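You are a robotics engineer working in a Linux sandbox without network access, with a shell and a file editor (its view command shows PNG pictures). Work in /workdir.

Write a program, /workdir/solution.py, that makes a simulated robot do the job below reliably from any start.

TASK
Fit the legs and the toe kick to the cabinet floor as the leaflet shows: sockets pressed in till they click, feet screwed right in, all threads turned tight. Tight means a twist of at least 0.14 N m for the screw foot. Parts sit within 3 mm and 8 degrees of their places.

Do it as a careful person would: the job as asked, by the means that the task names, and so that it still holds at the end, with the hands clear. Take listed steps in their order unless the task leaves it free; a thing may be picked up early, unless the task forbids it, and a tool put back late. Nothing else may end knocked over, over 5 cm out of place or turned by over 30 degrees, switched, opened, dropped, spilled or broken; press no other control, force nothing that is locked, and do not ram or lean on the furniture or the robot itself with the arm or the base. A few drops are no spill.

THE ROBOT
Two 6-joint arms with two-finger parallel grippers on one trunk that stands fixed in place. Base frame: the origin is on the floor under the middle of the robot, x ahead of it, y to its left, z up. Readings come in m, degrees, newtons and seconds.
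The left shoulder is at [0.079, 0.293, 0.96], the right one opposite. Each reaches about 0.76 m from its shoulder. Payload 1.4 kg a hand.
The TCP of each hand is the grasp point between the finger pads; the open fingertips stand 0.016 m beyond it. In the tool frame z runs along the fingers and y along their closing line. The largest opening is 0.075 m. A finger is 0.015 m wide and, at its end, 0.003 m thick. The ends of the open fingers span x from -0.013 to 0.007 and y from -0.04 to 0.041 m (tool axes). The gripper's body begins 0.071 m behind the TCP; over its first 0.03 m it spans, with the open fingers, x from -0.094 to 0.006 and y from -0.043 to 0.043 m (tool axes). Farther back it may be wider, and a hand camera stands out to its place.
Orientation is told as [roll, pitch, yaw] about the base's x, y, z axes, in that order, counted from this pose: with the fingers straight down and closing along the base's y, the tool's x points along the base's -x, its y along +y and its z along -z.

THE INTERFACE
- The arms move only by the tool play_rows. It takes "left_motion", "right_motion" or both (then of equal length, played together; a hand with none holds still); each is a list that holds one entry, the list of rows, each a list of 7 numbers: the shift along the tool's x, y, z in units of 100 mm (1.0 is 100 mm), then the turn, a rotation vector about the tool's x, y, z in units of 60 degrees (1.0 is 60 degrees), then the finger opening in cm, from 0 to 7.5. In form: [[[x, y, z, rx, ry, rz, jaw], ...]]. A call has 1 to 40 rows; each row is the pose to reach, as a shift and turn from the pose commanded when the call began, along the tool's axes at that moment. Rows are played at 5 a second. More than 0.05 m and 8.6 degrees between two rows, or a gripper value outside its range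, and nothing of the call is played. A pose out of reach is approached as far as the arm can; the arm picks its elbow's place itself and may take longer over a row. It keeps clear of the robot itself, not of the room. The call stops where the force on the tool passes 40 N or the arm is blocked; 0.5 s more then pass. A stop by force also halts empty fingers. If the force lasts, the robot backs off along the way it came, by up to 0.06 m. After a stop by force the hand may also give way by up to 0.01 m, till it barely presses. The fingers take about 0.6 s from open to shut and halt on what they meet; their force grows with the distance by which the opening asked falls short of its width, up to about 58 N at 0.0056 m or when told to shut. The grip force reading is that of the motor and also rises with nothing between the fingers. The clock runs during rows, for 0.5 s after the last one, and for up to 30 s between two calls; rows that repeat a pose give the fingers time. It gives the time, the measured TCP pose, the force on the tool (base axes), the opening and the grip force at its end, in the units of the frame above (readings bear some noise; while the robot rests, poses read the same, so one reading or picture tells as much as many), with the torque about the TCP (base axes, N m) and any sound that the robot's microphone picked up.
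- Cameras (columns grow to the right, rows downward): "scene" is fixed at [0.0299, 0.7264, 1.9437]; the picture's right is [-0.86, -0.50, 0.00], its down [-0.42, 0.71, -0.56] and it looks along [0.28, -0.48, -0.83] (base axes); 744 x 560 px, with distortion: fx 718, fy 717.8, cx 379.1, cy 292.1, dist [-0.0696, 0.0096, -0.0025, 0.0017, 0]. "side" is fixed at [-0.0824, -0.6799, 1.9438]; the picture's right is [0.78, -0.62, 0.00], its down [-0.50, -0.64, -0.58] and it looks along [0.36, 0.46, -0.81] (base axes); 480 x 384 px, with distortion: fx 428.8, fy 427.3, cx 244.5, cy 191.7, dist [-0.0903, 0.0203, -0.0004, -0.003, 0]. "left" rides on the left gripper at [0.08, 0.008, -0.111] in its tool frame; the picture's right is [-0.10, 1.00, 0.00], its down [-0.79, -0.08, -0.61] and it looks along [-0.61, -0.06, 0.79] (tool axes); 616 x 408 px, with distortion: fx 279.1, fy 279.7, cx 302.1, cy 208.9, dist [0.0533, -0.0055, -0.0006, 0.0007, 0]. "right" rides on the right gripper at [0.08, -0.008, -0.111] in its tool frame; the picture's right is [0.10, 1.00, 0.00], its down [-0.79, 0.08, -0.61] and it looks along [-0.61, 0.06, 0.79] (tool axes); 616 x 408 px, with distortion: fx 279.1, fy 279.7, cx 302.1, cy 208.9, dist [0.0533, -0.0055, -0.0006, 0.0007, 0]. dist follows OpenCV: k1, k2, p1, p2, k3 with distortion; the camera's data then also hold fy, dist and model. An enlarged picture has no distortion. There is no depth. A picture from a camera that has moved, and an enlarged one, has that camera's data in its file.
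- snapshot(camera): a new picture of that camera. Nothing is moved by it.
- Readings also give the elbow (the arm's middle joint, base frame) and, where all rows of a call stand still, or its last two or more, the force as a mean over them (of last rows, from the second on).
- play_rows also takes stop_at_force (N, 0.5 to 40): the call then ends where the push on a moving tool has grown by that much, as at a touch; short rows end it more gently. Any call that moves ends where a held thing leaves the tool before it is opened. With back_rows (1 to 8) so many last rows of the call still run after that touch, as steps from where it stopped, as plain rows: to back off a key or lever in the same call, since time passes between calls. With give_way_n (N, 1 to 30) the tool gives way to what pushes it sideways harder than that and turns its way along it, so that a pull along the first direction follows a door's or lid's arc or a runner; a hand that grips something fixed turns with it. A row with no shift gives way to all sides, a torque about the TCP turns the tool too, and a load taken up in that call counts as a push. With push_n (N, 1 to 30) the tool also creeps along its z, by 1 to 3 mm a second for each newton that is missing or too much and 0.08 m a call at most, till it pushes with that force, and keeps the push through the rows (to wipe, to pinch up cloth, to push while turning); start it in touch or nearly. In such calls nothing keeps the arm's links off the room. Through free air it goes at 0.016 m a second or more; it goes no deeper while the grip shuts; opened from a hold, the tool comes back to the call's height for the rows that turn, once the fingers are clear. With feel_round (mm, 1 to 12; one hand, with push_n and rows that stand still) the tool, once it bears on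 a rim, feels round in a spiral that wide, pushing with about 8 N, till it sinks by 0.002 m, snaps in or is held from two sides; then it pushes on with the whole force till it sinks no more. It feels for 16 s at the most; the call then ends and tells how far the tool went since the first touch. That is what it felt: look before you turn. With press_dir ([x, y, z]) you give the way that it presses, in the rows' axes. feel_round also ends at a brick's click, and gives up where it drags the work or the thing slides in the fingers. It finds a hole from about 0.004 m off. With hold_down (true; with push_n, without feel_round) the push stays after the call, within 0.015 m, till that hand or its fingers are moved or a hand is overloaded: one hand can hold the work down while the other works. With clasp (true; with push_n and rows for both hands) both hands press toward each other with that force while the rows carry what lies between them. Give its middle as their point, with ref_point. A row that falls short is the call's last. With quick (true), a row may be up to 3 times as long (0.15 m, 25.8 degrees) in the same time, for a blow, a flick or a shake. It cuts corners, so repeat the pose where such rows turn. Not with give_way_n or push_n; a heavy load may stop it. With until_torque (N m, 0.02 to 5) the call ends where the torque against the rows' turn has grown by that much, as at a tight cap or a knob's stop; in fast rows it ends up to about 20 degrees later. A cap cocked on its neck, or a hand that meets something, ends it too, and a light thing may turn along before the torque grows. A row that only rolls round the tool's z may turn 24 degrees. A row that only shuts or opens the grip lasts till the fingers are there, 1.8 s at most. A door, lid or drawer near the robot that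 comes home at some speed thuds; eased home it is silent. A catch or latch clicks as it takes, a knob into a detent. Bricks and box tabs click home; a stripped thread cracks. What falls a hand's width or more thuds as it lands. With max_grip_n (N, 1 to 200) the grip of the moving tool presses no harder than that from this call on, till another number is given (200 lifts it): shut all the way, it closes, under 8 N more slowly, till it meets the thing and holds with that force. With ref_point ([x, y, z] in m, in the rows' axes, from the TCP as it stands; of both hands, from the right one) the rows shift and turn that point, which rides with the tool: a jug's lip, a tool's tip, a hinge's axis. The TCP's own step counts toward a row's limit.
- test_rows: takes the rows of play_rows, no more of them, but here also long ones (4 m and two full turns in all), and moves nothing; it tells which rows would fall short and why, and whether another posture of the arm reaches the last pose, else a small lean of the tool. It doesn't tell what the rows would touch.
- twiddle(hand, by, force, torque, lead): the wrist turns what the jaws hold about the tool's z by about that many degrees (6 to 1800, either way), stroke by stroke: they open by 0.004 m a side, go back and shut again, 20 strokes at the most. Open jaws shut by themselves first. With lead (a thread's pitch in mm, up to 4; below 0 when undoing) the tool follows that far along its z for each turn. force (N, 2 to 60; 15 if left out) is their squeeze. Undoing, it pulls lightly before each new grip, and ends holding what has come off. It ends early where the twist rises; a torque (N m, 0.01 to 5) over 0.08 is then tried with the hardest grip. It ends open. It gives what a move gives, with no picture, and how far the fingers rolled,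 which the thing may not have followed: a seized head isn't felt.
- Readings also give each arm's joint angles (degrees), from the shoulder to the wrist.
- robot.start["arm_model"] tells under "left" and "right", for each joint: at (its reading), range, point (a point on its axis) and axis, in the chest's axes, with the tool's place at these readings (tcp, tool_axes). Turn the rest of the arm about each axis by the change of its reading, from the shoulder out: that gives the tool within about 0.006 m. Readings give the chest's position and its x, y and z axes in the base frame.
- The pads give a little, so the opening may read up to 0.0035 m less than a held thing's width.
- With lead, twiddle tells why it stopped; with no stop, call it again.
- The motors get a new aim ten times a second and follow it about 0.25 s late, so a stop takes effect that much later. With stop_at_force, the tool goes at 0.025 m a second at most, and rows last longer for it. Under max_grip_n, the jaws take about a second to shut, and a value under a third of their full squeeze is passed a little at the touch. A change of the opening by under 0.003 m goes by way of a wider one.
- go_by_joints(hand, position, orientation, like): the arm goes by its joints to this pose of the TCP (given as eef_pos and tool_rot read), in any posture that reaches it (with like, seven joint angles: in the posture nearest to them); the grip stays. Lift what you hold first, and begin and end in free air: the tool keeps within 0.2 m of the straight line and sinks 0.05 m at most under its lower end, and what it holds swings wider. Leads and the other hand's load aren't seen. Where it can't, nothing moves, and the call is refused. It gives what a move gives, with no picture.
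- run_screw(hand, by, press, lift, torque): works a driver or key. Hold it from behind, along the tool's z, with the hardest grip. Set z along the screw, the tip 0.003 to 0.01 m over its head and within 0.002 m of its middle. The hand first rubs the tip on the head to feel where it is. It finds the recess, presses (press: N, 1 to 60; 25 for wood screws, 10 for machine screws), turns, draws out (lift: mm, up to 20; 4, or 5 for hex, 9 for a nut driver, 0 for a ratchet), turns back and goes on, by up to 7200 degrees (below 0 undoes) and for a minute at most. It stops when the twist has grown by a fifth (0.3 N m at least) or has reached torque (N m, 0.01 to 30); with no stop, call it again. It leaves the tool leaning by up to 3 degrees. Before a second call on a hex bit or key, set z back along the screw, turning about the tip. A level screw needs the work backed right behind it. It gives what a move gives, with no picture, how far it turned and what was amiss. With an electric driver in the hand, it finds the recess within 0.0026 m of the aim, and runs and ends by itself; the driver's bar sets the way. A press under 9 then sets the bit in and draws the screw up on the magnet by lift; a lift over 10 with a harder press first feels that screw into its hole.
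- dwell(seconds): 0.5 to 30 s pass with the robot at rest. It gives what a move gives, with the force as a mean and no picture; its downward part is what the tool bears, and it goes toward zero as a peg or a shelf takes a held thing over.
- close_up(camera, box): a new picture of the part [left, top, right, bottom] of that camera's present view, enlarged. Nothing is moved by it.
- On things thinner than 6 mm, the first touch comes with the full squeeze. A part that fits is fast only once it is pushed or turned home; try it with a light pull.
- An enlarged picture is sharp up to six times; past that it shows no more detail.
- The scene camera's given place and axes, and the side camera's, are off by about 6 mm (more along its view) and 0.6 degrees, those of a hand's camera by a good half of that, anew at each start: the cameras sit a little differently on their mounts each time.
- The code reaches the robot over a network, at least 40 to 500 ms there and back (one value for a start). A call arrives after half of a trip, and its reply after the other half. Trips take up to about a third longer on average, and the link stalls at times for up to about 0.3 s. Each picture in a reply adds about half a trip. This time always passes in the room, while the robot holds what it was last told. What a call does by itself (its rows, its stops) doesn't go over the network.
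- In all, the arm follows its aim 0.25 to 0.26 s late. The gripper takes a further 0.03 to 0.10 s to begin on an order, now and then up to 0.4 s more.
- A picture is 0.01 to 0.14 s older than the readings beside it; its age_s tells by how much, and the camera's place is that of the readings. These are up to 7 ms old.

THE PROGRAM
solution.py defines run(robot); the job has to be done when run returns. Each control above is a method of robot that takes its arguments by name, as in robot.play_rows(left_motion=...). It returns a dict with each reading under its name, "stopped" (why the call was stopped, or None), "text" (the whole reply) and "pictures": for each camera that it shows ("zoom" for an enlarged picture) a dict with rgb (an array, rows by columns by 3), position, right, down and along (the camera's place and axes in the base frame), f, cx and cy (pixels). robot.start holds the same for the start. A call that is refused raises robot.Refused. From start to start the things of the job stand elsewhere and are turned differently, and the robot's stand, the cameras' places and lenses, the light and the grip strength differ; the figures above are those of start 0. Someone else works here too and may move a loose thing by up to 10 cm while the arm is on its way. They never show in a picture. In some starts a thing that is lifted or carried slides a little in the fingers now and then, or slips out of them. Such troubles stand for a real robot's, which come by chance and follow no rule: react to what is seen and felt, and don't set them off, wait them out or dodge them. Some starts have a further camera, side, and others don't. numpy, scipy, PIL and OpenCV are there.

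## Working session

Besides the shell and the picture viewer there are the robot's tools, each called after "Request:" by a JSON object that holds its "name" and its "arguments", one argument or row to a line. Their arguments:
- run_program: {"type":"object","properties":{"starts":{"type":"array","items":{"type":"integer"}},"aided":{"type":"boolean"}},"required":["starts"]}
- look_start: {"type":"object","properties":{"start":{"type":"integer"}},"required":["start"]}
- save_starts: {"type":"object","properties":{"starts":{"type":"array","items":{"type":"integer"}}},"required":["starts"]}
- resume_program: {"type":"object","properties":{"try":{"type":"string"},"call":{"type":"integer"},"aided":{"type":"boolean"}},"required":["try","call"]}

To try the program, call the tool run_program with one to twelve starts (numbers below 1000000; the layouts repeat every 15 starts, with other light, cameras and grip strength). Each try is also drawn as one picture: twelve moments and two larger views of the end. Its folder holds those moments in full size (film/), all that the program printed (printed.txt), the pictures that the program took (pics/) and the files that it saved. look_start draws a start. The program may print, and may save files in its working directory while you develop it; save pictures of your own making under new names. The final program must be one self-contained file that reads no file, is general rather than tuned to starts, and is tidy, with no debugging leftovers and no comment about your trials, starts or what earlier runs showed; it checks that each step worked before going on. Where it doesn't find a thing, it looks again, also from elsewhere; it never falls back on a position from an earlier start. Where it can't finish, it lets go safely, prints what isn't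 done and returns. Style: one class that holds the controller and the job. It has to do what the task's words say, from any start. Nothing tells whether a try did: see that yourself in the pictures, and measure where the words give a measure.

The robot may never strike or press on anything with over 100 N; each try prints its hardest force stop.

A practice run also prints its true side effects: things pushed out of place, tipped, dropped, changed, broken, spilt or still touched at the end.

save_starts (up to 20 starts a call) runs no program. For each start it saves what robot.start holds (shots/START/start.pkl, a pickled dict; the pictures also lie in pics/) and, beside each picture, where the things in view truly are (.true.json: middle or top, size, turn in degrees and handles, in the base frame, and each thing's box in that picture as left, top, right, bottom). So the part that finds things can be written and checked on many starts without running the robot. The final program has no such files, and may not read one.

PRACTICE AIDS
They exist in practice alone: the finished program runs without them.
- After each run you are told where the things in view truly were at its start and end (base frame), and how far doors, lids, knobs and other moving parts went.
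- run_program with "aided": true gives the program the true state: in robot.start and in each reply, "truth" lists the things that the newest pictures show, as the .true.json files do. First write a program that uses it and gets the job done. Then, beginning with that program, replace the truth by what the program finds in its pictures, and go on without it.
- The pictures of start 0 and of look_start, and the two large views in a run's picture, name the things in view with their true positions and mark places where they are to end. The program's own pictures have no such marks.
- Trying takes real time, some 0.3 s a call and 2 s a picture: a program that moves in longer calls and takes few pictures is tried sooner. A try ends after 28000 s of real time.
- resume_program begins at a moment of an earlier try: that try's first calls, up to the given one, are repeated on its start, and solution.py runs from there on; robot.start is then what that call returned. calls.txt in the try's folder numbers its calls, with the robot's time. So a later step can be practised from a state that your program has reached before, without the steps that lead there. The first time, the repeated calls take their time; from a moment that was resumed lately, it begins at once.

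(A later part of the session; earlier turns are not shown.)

```bash
cd /workdir && cat src/e_search.py src/f_plan.py
```

```text
# ---------------------------------------------------------------------------------------------------- search

BENCH_AREA = (-0.26, 0.42, -0.62, 0.62)
TILE = np.array(list(itertools.product((-0.23, 0.38), (-0.24, 0.24), (0.03,))))  # a third of the bench
LOOKOUTS = ((0.25, 0.1), (0.2, 0.36), (-0.08, 0.35), (0.0, 0.0), (0.25, -0.1), (0.2, -0.36), (-0.08, -0.35))
FOUND, LIKELY, SURE, CERTAIN = 0.45, 0.6, 0.7, 0.76  # scores of fits


def resting(kind, tilt):
    """The pose of a thing that rests at this tilt (degrees) on the plane z = 0, with its middle over the origin."""
    pose = spin(1, tilt * DEG) @ shift(z=-kind.middle)
    return shift(z=-carry(pose, kind.shape.corners)[:, 2].min()) @ pose


def middle_of(thing):
    return carry(thing.pose, [(0, 0, thing.kind.middle)])[0]


def ground_height(places, grounds):
    """Height of the bench, or of the floor or holder that lies at these places."""
    heights = np.zeros(len(places))
    for shape, pose in grounds:
        local, low, high = carry(inverse(pose), places)[:, :2], shape.corners.min(0), shape.corners.max(0)
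        heights[((local > low[:2]) & (local < high[:2])).all(1)] = high[2]
    return heights


def resting_spread(pose, sideways, height, turn, roll, tilt=0.4 * DEG):
    """How far a resting thing may be from a guess, as the root of a covariance in its own axes."""
    root = np.zeros((6, 6))
    root[:3, :3] = pose[:3, :3].T * (sideways, sideways, height)
    if abs(pose[2, 2]) > 0.95:
        root[3:, 3:] = np.diag([tilt, tilt, max(turn, roll)])
    else:
        root[3:, 3:] = np.c_[pose[2, :3] * turn, unit(np.cross(pose[2, :3], UP)) * 2 * DEG, UP * max(roll, DEG)]
    return root


def held_spread(load, scale):
    """How far a thing in the hand may be from a guess: it slides and pivots between the pads, and a tube may be turned."""
    hand = inverse(load.grip)
    axes = hand[:3, :3]
    root = np.block([[axes, np.cross(hand[:3, 3], axes.T).T], [0 * axes, axes]])
    root = root * scale * np.r_[np.array([2.2, 1, 2.2]) * MM, np.array([1, 2.5, 1]) * DEG]
    return np.linalg.cholesky(root @ root.T + np.diag([0, 0, 0, 0, 0, (8 * DEG * scale * (load.kind.name == "tube")) ** 2]))


def coarse_view(view, place, scale):
    """A view shrunk to about scale pixels a metre at a place, with its colours and edges of eight directions marked."""
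    share = min(1.0, scale * np.linalg.norm(place - view.pose[:3, 3]) / view.focal[0])
    rgb = cv2.resize(view.rgb, None, fx=share, fy=share, interpolation=cv2.INTER_AREA)
    small = SimpleNamespace(**{**vars(view), "rgb": rgb, "focal": view.focal * share, "blurs": {},
                               "centre": (view.centre + 0.5) * share - 0.5, "size": np.array(rgb.shape[1::-1])})
    slopes = [cv2.Sobel(smoothed(small, 0), cv2.CV_32F, *order, scale=0.25) for order in ((1, 0), (0, 1))]
    change = [np.linalg.norm(slopes[0] * float(np.cos(angle)) + slopes[1] * float(np.sin(angle)), axis=2)
              for angle in np.arange(8) * np.pi / 8]
    small.edges = np.stack([cv2.dilate((change[n] / (change[n] + 1.2 * change[n - 4] + 0.06)) ** 2, np.ones((3, 3), np.uint8))
                            for n in range(8)])
    red, green, blue = np.moveaxis(cv2.blur(rgb, (3, 3)) + np.float32(6), 2, 0)
    white = max(np.percentile(green, 97), 170)
    small.colours = {"grey": (red < 1.35 * blue) & (green < 0.8 * white), "orange": red > 1.5 * green, None: red > 0}
    return small


@lru_cache(4000)
def outline(name, direction):
    """Some edge points and tangents of a kind of thing as seen from a direction, and points on its face."""
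    kind = KINDS[name]
    eye, points = np.array(direction, float), kind.shape.edges[:, :3]
    first, second = (kind.shape.edges[:, n:n + 3] @ eye > 0 for n in (6, 9))
    rows = np.nonzero(np.where(kind.shape.edges[:, 12] > 0, first | second, first != second))[0]
    rows = rows[~hidden(points[rows] + unit(eye) * 0.5 * MM, eye, kind.shape.solids)]
    rows = rows[np.linspace(0, len(rows) - 1, min(len(rows), 80)).astype(int)]
    return points[rows], kind.shape.edges[rows, 3:6], 0.85 * points[rows[::6]] + (0, 0, 0.15 * kind.middle)


def rough_matches(small, kind, pose, places):
    """How well a thing, turned as in pose, would match the edges and colours of a coarse view at each place."""
    near = rigid(place=places.mean(0)) @ pose
    points, tangents, face = outline(kind.name, tuple(np.rint(4 * unit(carry(inverse(near), [small.pose[:3, 3]])[0]))))
    along = project(small, carry(near, points + MM * tangents)) - project(small, carry(near, points))
    bins = np.rint(np.arctan2(along[:, 0], -along[:, 1]) / (np.pi / 8)).astype(int) % 8
    pixels = project(small, carry(pose, np.vstack([points, face])) + places[:, None])
    columns, rows = np.moveaxis(np.clip(np.rint(pixels), 0, small.size - 1).astype(int), -1, 0)
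    edges = small.edges[bins, rows[:, :len(points)], columns[:, :len(points)]]
    colour = small.colours[kind.colour][rows[:, len(points):], columns[:, len(points):]].mean(1)
    return np.where(in_picture(small, pixels[:, :len(points)]), edges, 0.2).mean(1) * np.minimum(0.5 + colour, 1)


def search_places(small, kind, area, grounds, step):
    """Places in an area at which a coarse view shows the kind's colour, in groups of near ones."""
    places = np.mgrid[area[0]:area[1]:step, area[2]:area[3]:step, 0:1].reshape(3, -1).T
    places[:, 2] = ground_height(places, grounds)
    places = np.vstack([places, *(carry(pose, POCKETS) for shape, pose in grounds if shape is HOLDER)])
    pixels = project(small, places + UP * kind.middle)
    keep = in_picture(small, pixels) & (places[:, :2] > area[::2]).all(1) & (places[:, :2] < area[1::2]).all(1)
    colour = ndimage.uniform_filter(small.colours[kind.colour].astype(np.float32), 25)
    places = places[keep][colour[tuple(pixels[keep, ::-1].astype(int).T)] > (0.2 if kind.colour == "orange" else 0.55)]
    cells = np.floor((places[:, :2] - area[::2]) / (18 * step)) @ (1, 100)
    return [places[cells == cell] for cell in np.unique(cells)]


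def shows_enough(fit, kind, share=1.0):
    return fit.count > 0.17 * share * min(len(kind.shape.edges), 600)


def search_view(view, kind, tilts, area, grounds, known, count):
    """The best fits of a kind of thing, resting at one of these tilts, in an area of a view; not on known things."""
    step = 7 * MM if kind.large else 3.5 * MM
    centre = on_plane(view.pose, np.array([UP]), 0.0)[0]
    small = coarse_view(view, np.r_[np.clip(centre[:2], area[::2], area[1::2]), 0], 2.2 / step)
    rough = []
    for places in search_places(small, kind, area, grounds, step):
        places = places[~overlaps(kind, places + UP * kind.middle, known)]
        for tilt in tilts if len(places) else ():
            span = 360 if tilt % 180 else 360 / kind.turns if kind.turns else 1
            yaws = np.arange(-30, 31, 3) if kind.large and kind.turns == 1 else np.arange(0, span, 6 if kind.large else 15)
            for yaw in yaws:
                pose = spin(2, yaw * DEG) @ resting(kind, tilt)
                marks = rough_matches(small, kind, pose, places)
                rough += [(marks[n], places[n], pose) for n in np.argsort(-marks)[:6] if marks[n] > 0.32]
    rough.sort(key=lambda entry: -entry[0])
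    screens, tried, fits = [(thing.kind.shape, thing.pose) for thing in known], [], []
    for mark, place, pose in rough[:1500]:
        rivals = [other for other_place, other in tried if np.linalg.norm(other_place - place) < 7 * step]
        if len(rivals) < 2 and all(np.abs(other[:3, 2] - pose[:3, 2]).max() > 0.5 for other in rivals):
            tried.append((place, pose))
            spread = resting_spread(pose, step * 0.7, 2 * MM, (2 if kind.large else 6) * DEG, 20 * DEG * (kind.name == "tube"))
            fit = fit_shape([view], kind.shape, rigid(place=place) @ pose, spread, screens, 2)
            if fit and shows_enough(fit, kind):
                fit.kind, fit.rough = kind, mark
                fits.append(fit)
        if len(tried) >= count:
            break
    return sorted(fits, key=lambda fit: -fit.merit)


def overlaps(kind, middles, things):
    """Which middles of a kind of thing lie too near one of these things for both to be there."""
    if kind.name == "holder":
        return np.array([any(thing.kind is kind and np.linalg.norm(middle_of(thing) - middle) < 0.15 for thing in things)
                         for middle in middles], bool)
    return distances(middles, [(thing.kind.shape, thing.pose) for thing in things if thing.kind.name != "holder"]) < 12 * MM


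def distances(points, bodies, reach=30 * MM):
    """How far each point is from the nearest of some bodies (pairs of a shape and its pose), up to reach."""
    flat = points.reshape(-1, 3)
    nearest = np.full(len(flat), reach)
    if len(flat):
        low, high = flat.min(0), flat.max(0)
        for shape, pose in bodies:
            corners = carry(pose, shape.corners)
            start, end = corners.min(0) - reach, corners.max(0) + reach
            if (start > high).any() or (end < low).any():
                continue
            near = np.nonzero(flat[:, 2] < end[2])[0]
            near = near[((flat[near] > start) & (flat[near] < end)).all(1)]
            local = carry(inverse(pose), flat[near])
            for solid in shape.solids:
                nearest[near] = np.minimum(nearest[near], (local @ solid.planes[:, :3].T + solid.planes[:, 3]).max(1, initial=-1))
    return nearest.reshape(points.shape[:-1])


# -------------------------------------------------------------------------------------------------- planning
# The hand and the arm are balls (x, y, z, radius) that must keep clear of the things and of the robot itself.

def lattice(x, y, z, step):
    sides = (np.linspace(low, high, 1 + int(np.ceil((high - low) / step))) for low, high in (x, y, z))
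    return np.array([(*point, 0.0) for point in itertools.product(*sides)]) * MM


FINGER_BALLS = np.vstack([lattice((near, far), (0, thick), (z, z), 30) for z, near, far, thick in (
    (16, -10, 4, 3), (5, -13, 5, 5.5), (-5, -16, 6, 8), (-20, -25, 7, 14), (-35, -35, 7, 20), (-56, -100, 8, 29))])
BODY_BALLS = np.vstack([lattice((-94, 6), (-43, 43), (-101, -62), 40), lattice((-30, 6), (-12, 12), (-62, -62), 18),
                        np.array([(-44, 0, -125, 30), (-44, 0, -166, 40), *((x, 0, -124, 8) for x in (20, 45, 70))]) * MM])
CAMERA_BALLS = lattice((-13, 13), (-13, 13), (-26, 0), 26)
SLAB = np.array([(-0.16, -0.435, 0.79), (0.16, 0.435, 0.86)])

# A grasp is a yaw and a pitch in the thing's own axes, with the TCP a short or a longer way back from the thing's axis.
YAWS = np.arange(24) * 15 * DEG
PITCHES = np.r_[-180:-30:10, -30:80:5, 80:180:10] * DEG
BACKS = np.array([5 * MM, 11.5 * MM])
PAD = np.array([-3 * MM, 0, 0])  # the middle of the finger pads in the tool's axes
SPARE = 18 * MM  # how much wider than a thing the fingers open
RISE = 45 * MM  # how far over a place the hand arrives and leaves
HOVER = 25 * MM  # how far over its leg a part is aimed
STAGING = 14.0  # the cost of setting a thing down and taking it anew
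MOST_SETBACKS, MOST_STEPS = 30, 90
# Looks at the floor's holes: the hand's turn and pitch (degrees), and how far back from the middle and how high it is.
CALIBRATION = ((0, 0, 0.06, 0.20), (-65, 0, 0.05, 0.17), (-30, 22, 0.13, 0.19), (0, 38, 0.16, 0.17), (30, 22, 0.13, 0.19),
               (65, 0, 0.05, 0.17), (10, 8, 0.03, 0.15), (-15, 15, 0.1, 0.22), (20, 30, 0.18, 0.22), (-40, 8, 0.08, 0.2),
               (45, 10, 0.08, 0.2), (0, 25, 0.12, 0.15))


def hand_balls(arm, gap):
    finger = FINGER_BALLS + (0, gap / 2, 0, 0)
    return np.vstack([finger, finger * (1, -1, 1, 1), BODY_BALLS, np.c_[carry(arm.mount, CAMERA_BALLS[:, :3]), np.zeros(8)]])


def load_balls(load):
    points = load.kind.shape.edges[:, :3]
    points = carry(load.grip, points[np.linspace(0, len(points) - 1, 150).astype(int)])
    return np.c_[points, np.zeros(len(points))]


def from_rod(points, start, end):
    start, way = start[..., None, :], (end - start)[..., None, :]
    share = np.clip(((points - start) * way).sum(-1) / (way * way).sum(-1), 0, 1)
    return np.linalg.norm(points - start - share[..., None] * way, axis=-1)


def own_clearance(arm, joints, balls):
    """How near the balls come to the robot's slab, and to the arm's own foot and upper part."""
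    links, poses = arm.links, forward(arm.links, joints)
    clear = np.full(len(joints), 30 * MM)
    near = poses[:, 0, 3] < SLAB[1, 0] + np.abs(balls[:, :3]).max() + 30 * MM
    points, elbow = carry(poses[near], balls[:, :3]), arm_points(links, joints[near])[0]
    slab = np.linalg.norm(np.maximum(np.maximum(SLAB[0] - points, points - SLAB[1]), 0), axis=-1)
    foot = from_rod(points, links.base - 0.1 * UP, links.base) - 46 * MM
    upper = from_rod(points, links.base + links.shoulder * unit((elbow - links.base) * (1, 1, 0)), elbow) - 43 * MM
    clear[near] = (np.min([slab, foot, upper], 0) - balls[:, 3]).min(1, initial=30 * MM)
    return clear


def clearance(arm, joints, balls, bodies):
    """How near the balls, the wrist and the forearm come to some bodies."""
    elbow, pitch, wrist = (carry(true_stand(arm, arm.errors), point) for point in arm_points(arm.links, joints))
    motor = wrist + 70 * MM * unit(np.cross(wrist - pitch, np.cross(UP, pitch - elbow)))
    links = np.stack([motor, *(pitch + (elbow - pitch) * share for share in (0, 0.2, 0.4, 0.6))], 1)
    points = np.concatenate([carry(true_pose(arm, joints), balls[:, :3]), links], 1)
    radii = np.r_[balls[:, 3], [40 * MM] * 5]
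    thin = radii < 10 * MM
    return np.minimum((distances(points[:, thin], bodies, 38 * MM) - radii[thin]).min(1),
                      (distances(points[:, ~thin], bodies, 70 * MM) - radii[~thin]).min(1))


def pose_costs(arm, poses, gap, bodies, rise=RISE, askew=8 * DEG, margin=(1 * MM, 0.0)):
    """How awkward it is for a hand to come down onto each pose; infinite where it can't, or closes too far askew."""
    costs = np.full(len(poses), np.inf)
    fits = np.nonzero((poses[:, 2, 2] < -0.2) & (np.abs(poses[:, 2, 1]) < np.sin(askew)))[0]
    (joints, room), (raised, more_room) = (joints_for(arm, shift(z=z) @ poses[fits]) for z in (0, rise))
    room = np.minimum(room, more_room)
    fits, joints, raised, room = (column[room > margin[1]] for column in (fits, joints, raised, room))
    if len(fits):
        balls = hand_balls(arm, gap)
        own = np.minimum(own_clearance(arm, joints, balls), own_clearance(arm, raised, balls))
        clear = np.minimum(clearance(arm, joints, balls, bodies), own - 4 * MM)
        cost = (np.maximum(10 * MM - clear, 0) / (2.5 * MM)) ** 2 + (np.maximum(8 * DEG - room, 0) / (4 * DEG)) ** 2
        cost += (np.maximum(25 * MM - own, 0) / (9 * MM)) ** 2
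        cost += 0.5 * joints[:, 5] ** 2 + 2 * joints[:, 4] ** 2 + 2 * (np.pi - lean(poses[fits])) ** 2
        costs[fits] = np.where(clear > margin[0], cost + 10 * (len(arm.sightings) < 5), np.inf)
    return costs


def in_sight(arm, poses, point, bodies):
    """Whether the hand's camera, with the hand at each pose, sees a point past the bodies that don't lie right at it."""
    cameras, seen = (poses @ arm.mount)[:, :3, 3], np.ones(len(poses), bool)
    for shape, pose in bodies:
        if seen.any() and 6 * MM < distances(point[None], [(shape, pose)], 0.15)[0] < 0.15:
            seen &= ~hidden(cameras, point, shape.solids, pose, 4 * MM)
    return seen


def grasp_poses(place, yaw, pitch, back):
    return tool_pose(place, yaw, pitch) @ rigid(place=-PAD - np.multiply.outer(back, UP))


def closes_freely(kind, poses, width):
    """Whether the hand, at these poses in a thing's axes, can close on it without meeting it anywhere else."""
    balls = np.vstack([(FINGER_BALLS + (0, (width + spare) / 2, 0, 0)) * (1, side, 1, 1)
                       for spare in (9 * MM, SPARE) for side in (1, -1)] + [BODY_BALLS])
    clear = distances(carry(poses, balls[:, :3]), [(kind.shape, np.eye(4))]) - balls[:, 3] * (balls[:, 3] < 10 * MM)
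    return clear.min(-1, initial=1) > 3 * MM


@lru_cache(None)
def grasps(name):
    """The grasps of a kind of thing by yaw, pitch and depth, and what speaks against each."""
    kind = KINDS[name]
    yaw, pitch, back = np.meshgrid(YAWS, PITCHES, BACKS, indexing="ij")
    poses = grasp_poses(kind.grip * UP, yaw, pitch, back)
    square_on = np.abs(wrap(yaw, np.pi / 2)) < DEG if name == "socket" else True
    liking = {"tube": 28 * DEG, "clip": 10 * DEG}.get(name, 0.0)
    costs = 3 * (back > BACKS[0]) + 1.5 * (pitch - liking) ** 2 + 6 * (name == "tube") * (np.abs(pitch) < 17 * DEG)
    return poses, np.where(closes_freely(kind, poses, kind.width) & square_on, costs, np.inf)


def grasp_table(arms, kind, pose, bodies, rise=RISE):
    """The costs of all grasps of a thing at a pose, by arm, yaw, pitch and depth."""
    poses, costs = grasps(kind.name)
    usable = np.isfinite(costs)
    table = np.full((len(arms), *costs.shape), np.inf, np.float32)
    for number, arm in enumerate(arms):
        table[number][usable] = pose_costs(arm, pose @ poses[usable], kind.width + SPARE, bodies, rise) + costs[usable] / 2
        fits = np.isfinite(table[number])
        seen = in_sight(arm, shift(z=rise) @ pose @ poses[fits], carry(pose, [kind.middle * UP])[0], bodies)
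        table[number][fits] += np.where(seen, 0, np.inf)
    return table


def stretched_grasp(arms, thing, bodies, random):
    """The best of many grasps by the very fingertips, or by a clip's tab, which reach farther than the others but
    only serve to bring a thing nearer."""
    kind, choices = thing.kind, []
    holds = [(kind.grip * UP, kind.width, np.pi)] + [((-35.7 * MM, 0, 11 * MM), 21.4 * MM, 12 * DEG)] * (kind.name == "clip")
    for (place, width, swing), arm in itertools.product(holds, arms):
        yaw, pitch, back, up = random.uniform((-swing, -np.pi, 5 * MM, -3 * MM), (swing, np.pi, 23 * MM, 2 * MM), (20000, 4)).T
        yaw = yaw - 0.8 * wrap(yaw, np.pi / 2) * (kind.name == "socket")
        poses = grasp_poses(place + up[:, None] * UP, yaw, pitch, back)
        fits = np.nonzero((joints_for(arm, thing.pose @ poses)[1] > 0) & (np.abs((thing.pose @ poses)[:, 2, 1]) < 0.14))[0][:900]
        fits = fits[closes_freely(kind, poses[fits], width)]
        fits = fits[in_sight(arm, shift(z=RISE) @ thing.pose @ poses[fits], middle_of(thing), bodies)]
        costs = pose_costs(arm, thing.pose @ poses[fits], width + SPARE, bodies) + (back[fits] / (7 * MM)) ** 2 + 3 * STAGING
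        choices += [SimpleNamespace(cost=cost, arm=arm, pose=pose, width=width, firm=False) for cost, pose in zip(costs, poses[fits])]
    return min(choices, key=lambda choice: choice.cost, default=SimpleNamespace(cost=np.inf))


def like_turns(kind):
    """Turns about its own axis that leave a thing as it is."""
    return spin(2, YAWS[::len(YAWS) // (kind.turns or len(YAWS))])


def folded(kind, table):
    """A table for a thing that may take any of its like turns; it is shorter by the yaws that are then the same."""
    return table.reshape(len(table), len(like_turns(kind)), -1, *table.shape[2:]).min(1)


def staging_costs(direct, tables, risks):
    """Given the cost of going straight to a goal from each grasp, and the tables of some resting poses, the least cost
    onward from each grasp, and from each of the resting poses."""
    held, resting_costs = direct, np.zeros(len(tables))
    for _ in range(3):
        resting_costs = (tables + held).min((1, 2, 3, 4)) + STAGING + risks
        held = np.minimum(direct, (tables + resting_costs[:, None, None, None, None]).min(0))
    return held, resting_costs


def way_up(links, joints, height, outward):
    """Joint angles along a line that takes the hand higher. It draws in where the arm would be too short, and moves
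    out by a share of the height where the hand is near the arm's foot."""
    offset = arm_points(links, joints)[1] - links.base
    heights = np.linspace(0, height, 1 + int(np.ceil(height / 0.04)))[1:, None]
    out, up = np.hypot(*offset[:2]), offset[2] + heights
    span = links.upper + links.fore - (15 * MM if outward else 5 * MM)
    longest = np.sqrt(np.maximum(span ** 2 - up ** 2, 0.08)) + links.shoulder
    wanted = np.clip(out, np.minimum(out + outward * heights, 0.28), longest)
    raised = backward(links, rigid(place=(wanted / out - 1) * offset * (1, 1, 0) + heights * UP) @ forward(links, joints))[0]
    return np.vstack([joints, np.clip(raised, links.limits[:, 0] + DEG, links.limits[:, 1] - DEG)])


def through(corners, step=2 * DEG):
    """Joint angles along straight lines through the corners."""
    return np.vstack([corners[0], *(np.linspace(a, b, 2 + int(np.abs(b - a).max() / step))[1:] for a, b in zip(corners, corners[1:]))])


def find_route(arm, start, end, balls, bodies):
    """The stretches (corners in joint space) of a way that keeps well clear of everything, or as clear as may be; else None."""
    lifts = [(0, 0), *itertools.product((0.03, 0.06, 0.1, 0.15, 0.2), (0, 1))]
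    ups, downs = ([(lift[0], way_up(arm.links, joints, *lift)) for lift in lifts] for joints in (start, end))
    routes = []
    for (a, up), (b, down) in itertools.product(ups, downs):
        routes.append((a + b + 0.3 * abs(a - b), [up, [up[-1], down[-1]], down[::-1]]))
        for share in (0.5, 0.0, 1.0) if a == b > 0.09 else ():
            hub = start + (end - start) * share
            hub[1:5] = np.array([5, 90, 70, 0]) * DEG
            routes.append((1 + a, [up, [up[-1], hub, down[-1]], down[::-1]]))
    best, least = None, 14 * MM
    for _, stretches in sorted(routes, key=lambda route: route[0]):
        path = np.vstack([through(stretch) for stretch in stretches])
        clear = np.minimum(clearance(arm, path, balls, bodies), own_clearance(arm, path, balls) + 12 * MM)
        poses = forward(arm.links, path)
        wanted = np.minimum(np.minimum(*(clear[n] - 2 * MM + 0.25 * apart(poses, poses[n]) for n in (0, -1))), 26 * MM)
        lack = (wanted - clear).max()
        if lack < least and clear.min() > min(clear[0], clear[-1], 12 * MM) - 2 * MM:
            best, least = [stretch for stretch in stretches if len(stretch) > 1], lack - 1 * MM
            if lack <= 0:
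                break
    return best


def staging_spots(bodies, grounds, reserved, count=16):
    """Free, even places on the bench, the holders and the floor, well apart, none near the reserved ones."""
    places = np.mgrid[-0.15:0.26:0.015, -0.465:0.47:0.015, 0:1].reshape(3, -1).T
    places[:, 2] = ground_height(places, grounds)
    ring = np.c_[disc(72, 12) * MM, np.zeros(12)]
    even = (ground_height((places[:, None] + ring).reshape(-1, 3), grounds).reshape(-1, 12) == places[:, 2:]).all(1)
    standing = [(shape, pose) for shape, pose in bodies if all(shape is not ground for ground in (BENCH, FLOOR, HOLDER))]
    free = np.where(even, distances(places + 12 * MM * UP, standing, 0.09), 0)
    pockets = [(pocket, 45 * MM) for shape, pose in grounds if shape is HOLDER for pocket in carry(pose, POCKETS)]
    for place, reach in (*reserved, *pockets):
        free[np.linalg.norm(places[:, :2] - place[:2], axis=1) < reach] = 0
    spots = []
    while len(spots) < count and free.max() > 42 * MM:
        spots.append(places[(free - 0.02 * np.linalg.norm(places, axis=1) * (free > 0)).argmax()])
        free[np.linalg.norm(places - spots[-1], axis=1) < 75 * MM] = 0
    return spots
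```

```bash
cd /workdir && cat src/j_control.py src/k_survey.py
```

```text
class CabinetFitter:
    """The controller of both arms, and the job. A step that goes wrong raises RuntimeError."""

    def __init__(self, robot):
        self.robot = robot
        self.reading = robot.start
        self.clicked = False
        self.lenses = {name: make_view(picture) for name, picture in robot.start["pictures"].items()}
        self.stands = {name: lens.pose for name, lens in self.lenses.items() if name not in HANDS}
        self.arms = [self.make_arm(hand) for hand in HANDS]
        self.fixtures = {"bench": (BENCH, np.eye(4))}
        self.loose = []
        self.fitted = {}  # by the kind's name and the leg
        self.tight = set()
        self.kick_hung = False
        self.doubts = []  # places where a close look didn't find what a survey had
        self.floor_seen = None
        self.ready = self.surveyed = False
        self.setbacks = 0
        self.random = np.random.default_rng(0)

    # ------------------------------------------------------------------------------------------ controller

    def make_arm(self, hand):
        """aim is where the joints should be, trail how far they stay behind an order, sent the last order."""
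        links = arm_links(self.reading["arm_model"][hand], np.array(self.reading["chest position"]))
        read = self.read_pose(hand)
        joints = backward(links, read)[0]
        return SimpleNamespace(
            name=hand, links=links, stand=shift(z=-BENCH_HEIGHT), errors=np.zeros(30), sightings=[],
            mount=inverse(read) @ self.lenses[hand].pose, joints=joints, aim=joints, sent=joints, trail=np.zeros(6),
            play=np.zeros(6), gap=OPEN, load=None)

    def read_pose(self, hand):
        axes = Rotation.from_euler("xyz", self.reading[f"{hand}_tool_rot"], degrees=True).as_matrix()
        return rigid(axes @ FINGERS_DOWN, self.reading[f"{hand}_eef_pos"])

    def note_joints(self, arm, joints):
        arm.play = np.clip(arm.play + (joints - arm.joints) / (0.15 * DEG), -1, 1)
        arm.joints = joints

    def call(self, control, **arguments):
        """Calls a control that moves; tells why it stopped or fell short, or None."""
        self.reading = getattr(self.robot, control)(**arguments)
        self.clicked |= "snap" in str(self.reading.get("heard"))
        for arm in self.arms:
            self.note_joints(arm, backward(arm.links, self.read_pose(arm.name))[0])
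        return self.reading["stopped"] or next((key for key in self.reading if "out of reach" in key), None)

    def pose(self, arm):
        return true_pose(arm, arm.joints, arm.play)

    def load_pose(self, arm):
        return self.pose(arm) @ arm.load.grip

    def width(self, arm):
        return self.reading[f"{arm.name}_finger_gap"]

    def row_lengths(self, arm, path):
        """The steps of a path of joint angles as shares of what one row may take."""
        poses = forward(arm.links, path)
        steps = to_twist(inverse(poses[:-1]) @ poses[1:])
        return np.max([np.linalg.norm(steps[:, :3], axis=1) / (45 * MM), np.linalg.norm(steps[:, 3:], axis=1) / (7.8 * DEG),
                       np.abs(np.diff(path, axis=0)).max(1) / (12 * DEG)], 0)

    def play(self, arm, path, **options):
        """Plays a path of joint angles, one row each, in as few calls as may be. Tells why it stopped, or None."""
        corners = np.vstack([arm.sent, np.clip(path + arm.trail, *(arm.links.limits + (0.3 * DEG, -0.3 * DEG)).T)])
        parts = np.ceil(self.row_lengths(arm, corners) / (2.9 if options.get("quick") else 1.04) + 1e-6).astype(int)
        orders = np.vstack([np.linspace(a, b, count + 1)[1:] for a, b, count in zip(corners, corners[1:], parts)])
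        for part in np.split(orders, range(40, len(orders), 40)):
            twists = to_twist(inverse(forward(arm.links, arm.sent)) @ forward(arm.links, part))
            rows = np.c_[twists[:, :3] * 10, twists[:, 3:] / (60 * DEG), np.full(len(part), arm.gap * 100)]
            start = arm.sent
            for joints in part:
                moved = np.abs(joints - start) > 1.5 * DEG
                arm.play, start = np.where(moved, np.sign(joints - start), arm.play), np.where(moved, joints, start)
            arm.joints = np.where(start == arm.sent, arm.joints, start - arm.play * DEG)
            stopped = self.call("play_rows", **{f"{arm.name}_motion": [rows.round(6).tolist()]}, **options)
            arm.aim, arm.sent = part[-1] - arm.trail, part[-1]
            if stopped:
                arm.aim, arm.sent, arm.trail = arm.joints, arm.joints, np.zeros(6)
                return stopped
        return None

    def follow(self, arm, path, **options):
        """Plays a path that nothing should stop, and comes to rest."""
        stopped = self.play(arm, np.vstack([path, path[-1]]), **options)
        if stopped:
            raise RuntimeError(f"the {arm.name} arm was stopped: {stopped}")

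    def rows_along(self, arm, corners, speed=1.0):
        """Joint angles, a row apart, along straight lines in joint space through the corners."""
        fine = through(corners, DEG)
        cost = np.r_[0, np.cumsum(self.row_lengths(arm, fine) / speed + 1e-9)]
        pace = np.ones(int(np.ceil(cost[-1])) + (cost[-1] > 1))
        pace[[0, -1]] = 0.5
        marks = np.cumsum(pace) / pace.sum() * cost[-1]
        return np.stack([np.interp(marks, cost, column) for column in fine.T], 1)

    def move(self, arm, pose, speed=0.6):
        """Takes the TCP along a straight line to a pose."""
        start = true_pose(arm, arm.aim)
        line = joints_for(arm, blend(start, pose, np.linspace(0, 1, 2 + int(apart(start, pose) / (10 * MM)))[1:]))[0]
        self.follow(arm, self.rows_along(arm, [arm.aim, *line], speed))

    def travel(self, arm, joints, blind=False):
        """Takes an arm round everything to some joint angles; blind, also round things that aren't known yet."""
        for other in self.arms:
            if other is not arm and not np.array_equal(joints, self.park_joints(arm)):
                self.park(other, blind)
        balls = hand_balls(arm, self.width(arm) if arm.load else max(self.width(arm), arm.gap))
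        balls = np.vstack([balls, load_balls(arm.load)]) if arm.load else balls
        route = find_route(arm, arm.aim, joints, balls, self.bodies() + [(BENCH, shift(z=0.1))] * blind)
        if route is None:
            raise RuntimeError(f"there is no clear way for the {arm.name} arm")
        arm.trail = self.leaning(arm, UP * (KICK_WEIGHT if arm.load and arm.load.kind.large else 0), self.pose(arm)[:3, 3])
        self.follow(arm, np.vstack([self.rows_along(arm, stretch, 0.8 if arm.load else 1.0) for stretch in route]))

    def park_joints(self, arm):
        return np.array([np.sign(arm.links.base[1]) * 62, -12, 112, 70, 0, 0]) * DEG

    def park(self, arm, blind=False):
        if np.abs(arm.aim - self.park_joints(arm)).max() > 3 * DEG:
            self.travel(arm, self.park_joints(arm), blind)

    def renew_order(self, arm):
        """Orders the present aim outright: rows count from the last order, which a stop leaves uncertain."""
        pose = forward(arm.links, arm.aim)
        angles = Rotation.from_matrix(pose[:3, :3] @ FINGERS_DOWN).as_euler("xyz", degrees=True)
        self.call("go_by_joints", hand=arm.name, position=pose[:3, 3].tolist(), orientation=angles.tolist(),
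                  like=list(self.reading[f"{arm.name}_joint angles"]))
        arm.sent, arm.trail = arm.aim, np.zeros(6)

    def trim(self, arm, share=1.0):
        """Takes up how far the joints stand from their aim in free air, for the next orders."""
        arm.trail = arm.trail + share * (arm.aim - arm.joints)

    def settle(self, arm, within, tries=2):
        """Works off the joints' friction until the TCP stands where it is aimed. Tells how far off it stays."""
        for _ in range(tries):
            if apart(self.pose(arm), true_pose(arm, arm.aim)) > within:
                self.trim(arm, 0.8)
                self.play(arm, arm.aim[None])
        return apart(self.pose(arm), true_pose(arm, arm.aim))

    def leaning(self, arm, force, point, torque=(0.0, 0.0, 0.0)):
        """How far the joints' aim has to lie ahead of them so that the hand bears on a point with this force."""
        lever = point - self.pose(arm)[:3, 3]
        load = np.r_[force @ arm.stand[:3, :3], (torque + np.cross(lever, force)) @ arm.stand[:3, :3]]
        return load @ jacobian(arm.links, arm.joints) / STIFFNESS

    def set_gap(self, arm, gap, **options):
        arm.gap = min(gap, OPEN)
        self.play(arm, (arm.sent - arm.trail)[None], **options)

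    # --------------------------------------------------------------------------------------------- cameras

    def camera_pose(self, name):
        if name in self.stands:
            return self.stands[name]
        arm = self.arms[HANDS.index(name)]
        return self.pose(arm) @ arm.mount @ from_twist(arm.errors[MOUNT])

    def photo(self, name, points=None, margin=0.15):
        """A picture with the best known pose of its camera; enlarged about the points where some are given."""
        lens = self.lenses[name]
        if points is None:
            picture = self.robot.snapshot(camera=name)["pictures"][name]
        else:
            pixels = np.clip(project(lens, points, self.camera_pose(name)), 0, lens.size - 1)
            share = np.clip(((pixels.max(0) - pixels.min(0)) / lens.size).max() * (1 + 2 * margin), 1 / 6, 1)
            half = lens.size * share / 2
            middle = np.clip((pixels.max(0) + pixels.min(0)) / 2, half, lens.size - half)
            window = [int(round(value)) for value in (*(middle - half), *(middle + half))]
            picture = self.robot.close_up(camera=name, box=window)["pictures"]["zoom"]
        view = make_view(picture)
        view.name = name
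        if name in HANDS:
            arm = self.arms[HANDS.index(name)]
            self.note_joints(arm, backward(arm.links, view.pose @ inverse(arm.mount))[0])
            view.screens = finger_screens(self.pose(arm), self.width(arm))
        view.pose = self.camera_pose(name)
        return view

    def find_floor(self):
        """Finds the cabinet floor by its holes in the fixed cameras, and refers all cameras and arms to it."""
        found = {}
        for name in self.stands:
            for tiles in ([None], [carry(shift(0.25, y, BENCH_HEIGHT), TILE) for y in (-0.3, 0.0, 0.3)]):
                views = [self.photo(name, tile, 0) for tile in tiles]
                spots = np.vstack([on_plane(view.pose, rays(view, dark_spots(view, view.focal[0] * 9 * MM)),
                                            BENCH_HEIGHT + FLOOR_TOP) for view in views])
                floor = match_pattern(spots[np.hypot(spots[:, 0], spots[:, 1]) < 0.9])
                if floor is not None:
                    found[name] = floor @ shift(z=BENCH_HEIGHT)
                    break
        stands, floors = {}, list(found.values())
        for name in list(self.stands) if found else ():
            given = self.stands[name]
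            self.stands[name] = inverse(found.get(name, floors[0])) @ given
            view = self.photo(name, HOLES, 0.3)
            width = view.focal[0] * 8 * MM / np.linalg.norm(view.pose[:3, 3])
            fit = pose_from_holes(view, dark_spots(view, width), view.pose, np.r_[[12 * MM] * 3, [1 * DEG] * 3], 2 * width)
            self.stands[name] = given
            if fit and fit.count >= 6:
                stands[name] = fit.pose
        if not stands:
            raise RuntimeError("the cabinet floor wasn't found")
        self.stands = stands
        for arm in self.arms:
            arm.stand = inverse(blend(floors[0], floors[-1], 0.5))

    def learn(self, arm, fit):
        """Adds a measured pose of the hand's camera to what is known of the arm's errors."""
        slack = np.diag(np.r_[[0.35 * MM] * 3, [0.07 * DEG] * 3] ** 2)
        weight = np.linalg.cholesky(np.linalg.inv(fit.covariance + slack)).T
        arm.sightings.append((arm.joints, arm.play, inverse(fit.pose), weight))
        joints, play, seen, weights = (np.array(column) for column in zip(*arm.sightings))

        def misses(scaled):
            errors = scaled * ERROR_SPREAD
            cameras = true_pose(arm, joints, play, errors) @ arm.mount @ from_twist(errors[MOUNT])
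            return np.r_[(weights @ to_twist(seen @ cameras)[..., None]).ravel(), scaled]

        arm.errors = least_squares(misses, arm.errors / ERROR_SPREAD, loss="soft_l1", f_scale=2.0, max_nfev=12).x * ERROR_SPREAD

    def sight_holes(self, arm):
        """Measures the pose of a hand's camera by the floor's holes, if it sees enough of them."""
        view = self.photo(arm.name)
        spots = dark_spots(view, view.focal[0] * 8 * MM / max(view.pose[2, 3] - FLOOR_TOP, 0.1))
        fit = None
        if len(arm.sightings) > 2:
            fit = pose_from_holes(view, spots, view.pose, np.r_[[5 * MM] * 3, [1 * DEG] * 3], view.focal[0] * 1.5 * DEG)
        if (fit is None or fit.count < 8) and len(spots) >= 8:
            fit = search_holes(view, spots, self.pose(arm))
        if fit and fit.count >= 6:
            self.learn(arm, fit)

    def calibrate(self, arm):
        """Learns an arm's errors from looks at the floor in different postures; more of them where some fail."""
        base = carry(arm.stand, [arm.links.base])[0]
        for number, (turn, pitch, back, height) in enumerate(CALIBRATION):
            if number >= 7 and len(arm.sightings) >= 6:
                break
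            yaw = np.arctan2(-base[1], -base[0]) + turn * DEG
            place = np.array([-back * np.cos(yaw), -back * np.sin(yaw), height])
            steps = np.arange(-0.15, 0.25, 0.01)
            poses = tool_pose(place + np.outer(steps, np.r_[unit(base[:2] - place[:2]), 0]), yaw, pitch * DEG)
            costs = pose_costs(arm, poses, OPEN, [(LEAFLET_ROOM, shift(x=-20 * MM) @ self.fixtures["leaflet"][1])], 0)
            if np.isfinite(costs).any():
                try:
                    self.travel(arm, joints_for(arm, poses[(costs + 25 * np.abs(steps)).argmin()])[0], blind=True)
                except RuntimeError:
                    self.renew_order(arm)
                self.sight_holes(arm)

    # ---------------------------------------------------------------------------------- what is on the bench

    def things(self, name):
        return [thing for thing in self.loose if thing.kind.name == name]

    def known(self):
        return [*self.loose, *self.fitted.values()]

    def missing(self, name):
        return KINDS[name].count - sum(thing.kind.name == name for thing in self.known())

    def open_legs(self, name):
        return [leg for leg in (FRONT_LEGS if name == "clip" else range(len(LEGS))) if (name, leg) not in self.fitted]

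    def screens(self, *without):
        return [(thing.kind.shape, thing.pose) for thing in self.known() if all(thing is not other for other in without)]

    def bodies(self, *without):
        return [*self.fixtures.values(), (FLOOR, np.eye(4)), *self.screens(*without)]

    def grounds(self):
        return [(FLOOR, np.eye(4)), *((HOLDER, holder.pose) for holder in self.things("holder"))]

    def forget(self, thing):
        self.loose = [other for other in self.loose if other is not thing]

    def find_leaflet(self):
        views = [self.photo(name, carry(shift(0.3), TILE), 0) for name in self.stands]
        spread = np.r_[np.array([8, 15, 1]) * MM, np.array([0.1, 0.5, 0.4]) * DEG]
        fits = [fit_shape(views, LEAFLET, shift(x, y), spread, starts=2)
                for x in np.arange(0.27, 0.35, 0.025) for y in np.arange(-0.12, 0.13, 0.04)]
        best = max(filter(None, fits), key=lambda fit: fit.score, default=None)
        sure = best and best.score > 0.55
        self.fixtures["leaflet"] = (LEAFLET_ROOM, best.pose if sure else shift(0.28))

    def follow_floor(self):
        """Measures where the floor lies now, and refers everything to that."""
        views = [self.photo(name, FLOOR.corners, 0.25) for name in self.stands]
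        fit = fit_shape(views, FLOOR, np.eye(4), resting_spread(np.eye(4), 4 * MM, 0.1 * MM, 1 * DEG, 0, 0.02 * DEG), self.screens())
        if not fit or fit.score < SURE:
            fits = [one for view in views for one in search_view(view, KINDS["floor"], (0,), (-0.15, 0.15, -0.15, 0.15), [], [], 4)]
            fits = [fit_shape(views, FLOOR, level(*one.pose[:2, 3], 0, heading(one.pose)),
                              resting_spread(np.eye(4), 2 * MM, 0.1 * MM, 0.5 * DEG, 0, 0.02 * DEG)) for one in fits]
            fit = max(filter(None, [fit, *fits]), key=lambda one: one.score, default=None)
        if not fit or fit.score < LIKELY:
            return
        floor = level(*fit.pose[:2, 3], 0, heading(fit.pose))
        self.floor_seen = floor if self.floor_seen is None else self.floor_seen
        back = self.floor_seen @ inverse(floor)
        if np.abs(carry(back, HOLES) - HOLES).max() > 1 * MM:
            self.stands = {name: back @ pose for name, pose in self.stands.items()}
            self.fixtures = {name: (shape, back @ pose) for name, (shape, pose) in self.fixtures.items()}
            for arm in self.arms:
                arm.stand = back @ arm.stand
            for thing in self.loose:
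                thing.pose = thing.pose if ground_height(thing.pose[None, :3, 3], self.grounds()[:1])[0] else back @ thing.pose

    def refit(self, views, thing, sideways):
        """The fit of a resting thing near where it is thought to be, or None if the views don't show it there."""
        spread = resting_spread(thing.pose, sideways, 2 * MM, (1.5 if thing.kind.large else 5) * DEG,
                                20 * DEG * (thing.kind.name == "tube"))
        fit = fit_shape(views, thing.kind.shape, thing.pose, spread, [*self.grounds()[:1], *self.screens(thing)])
        return fit if fit and fit.score > FOUND and shows_enough(fit, thing.kind, 0.5) else None

    def accept(self, fits, score):
        for fit in sorted(fits, key=lambda one: -one.merit):
            middle = middle_of(fit)
            doubted = sum(np.linalg.norm(middle - place) < 15 * MM for place in self.doubts) > 1
            if (fit.score > score and self.missing(fit.kind.name) > 0 and not doubted
                    and not overlaps(fit.kind, middle[None], self.known())[0]):
                self.loose.append(SimpleNamespace(kind=fit.kind, pose=fit.pose))

    def spot_things(self, views):
        """Looks in the views for what is missing: the large things first, then upright parts, then fallen ones."""
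        fits = []
        for names, tilts, score in ((("holder", "toe kick"), slice(1), FOUND), (LEG_PARTS, slice(1), SURE),
                                    (LEG_PARTS, slice(1, None), LIKELY)):
            for view, name in itertools.product(views, names):
                if self.missing(name) and KINDS[name].tilts[tilts]:
                    fits += search_view(view, KINDS[name], KINDS[name].tilts[tilts], BENCH_AREA, self.grounds(),
                                        self.known(), 3 + 2 * self.missing(name))
                    self.accept(fits, CERTAIN)
            self.accept(fits, score)

    def look_over(self, place):
        """A picture of a place on the bench from above, by the hand that gets there best; None if neither does."""
        choices = []
        for arm in self.arms:
            base = carry(arm.stand, [arm.links.base])[0]
            turn, pitch, height = np.array(list(itertools.product((0, -25, 25), range(-10, 46, 5), (0.19, 0.22, 0.25)))).T
            poses = tool_pose(height[:, None] * UP, np.arctan2(*(place - base[:2])[::-1]) + turn * DEG, pitch * DEG)
            cameras = poses @ arm.mount
            sights = cameras[:, :3, :3] @ (0, -0.3, 1)
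            poses[:, :2, 3] += place - (cameras[:, :3, 3] - sights * cameras[:, 2:3, 3] / sights[:, 2:])[:, :2]
            costs = pose_costs(arm, poses, OPEN, self.bodies() + [(BENCH, shift(z=0.1))], 0) + np.abs(pitch) / 10 - height * 15
            choices.append((costs.min(), arm, poses[costs.argmin()]))
        cost, arm, pose = min(choices, key=lambda choice: choice[0])
        if np.isinf(cost):
            return None
        self.travel(arm, joints_for(arm, pose)[0], blind=True)
        return self.photo(arm.name)

    def survey(self):
        """Finds every loose thing anew: in the fixed cameras, then with the hands' cameras what those don't show."""
        for arm in self.arms:
            self.park(arm, blind=True)
            self.renew_order(arm)
        self.follow_floor()
        views = [self.photo(name, carry(shift(y=y), TILE), 0) for y in (0.0, 0.34, -0.34) for name in self.stands]
        for thing in list(self.loose):
            fits = [fit for fit in (self.refit([view], thing, 3 * MM) for view in views) if fit and fit.score > LIKELY]
            if not fits:
                self.forget(thing)
        self.check_open_legs(views)
        self.spot_things(views)
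        for place in LOOKOUTS:
            if any(self.missing(name) for name in KINDS if name != "floor"):
                view = self.look_over(np.array(place))
                self.spot_things([view] if view else [])
        for kick in self.things("toe kick") if "stand" not in self.fixtures else ():
            self.fixtures["stand"] = (STAND_SHAPE, level(*kick.pose[:2, 3], 6 * MM, heading(kick.pose)))

    def check_open_legs(self, views):
        """Finds a part that has come to rest on its leg although it wasn't seen home."""
        for name in [name for name in LEG_PARTS if self.open_legs(name)][:1]:
            kind = KINDS[name]
            for leg in self.open_legs(name):
                yaws = YAWS if name == "clip" else YAWS[:1]
                spread = np.r_[np.array([1.5, 1.5, 3]) * MM, np.array([1, 1, 4]) * DEG]
                fits = [fit_shape(views, kind.shape, level(*LEGS[leg], kind.seat, yaw), spread, self.screens(), 1) for yaw in yaws]
                fit = max(filter(None, fits), key=lambda one: one.score, default=None)
                if fit and fit.score > LIKELY and self.missing(name):
                    self.note_on_leg(SimpleNamespace(kind=kind, pose=fit.pose), leg, 1.5 * MM)

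    def note_on_leg(self, part, leg, slack):
        """Counts a part that was seen on its leg as fitted if it is low enough and turned right, else as loose."""
        kind = part.kind
        turned = kind.name == "clip" and abs(heading(part.pose)) > CLIP_SLACK
        if turned or (part.pose[2, 3] > kind.seat + slack and kind.name != "foot"):
            self.loose.append(part)
        else:
            self.fitted[kind.name, leg] = part
            part.pose = level(*(part.pose[:2, 3] if kind.name != "socket" else LEGS[leg]), kind.seat, heading(part.pose))
```

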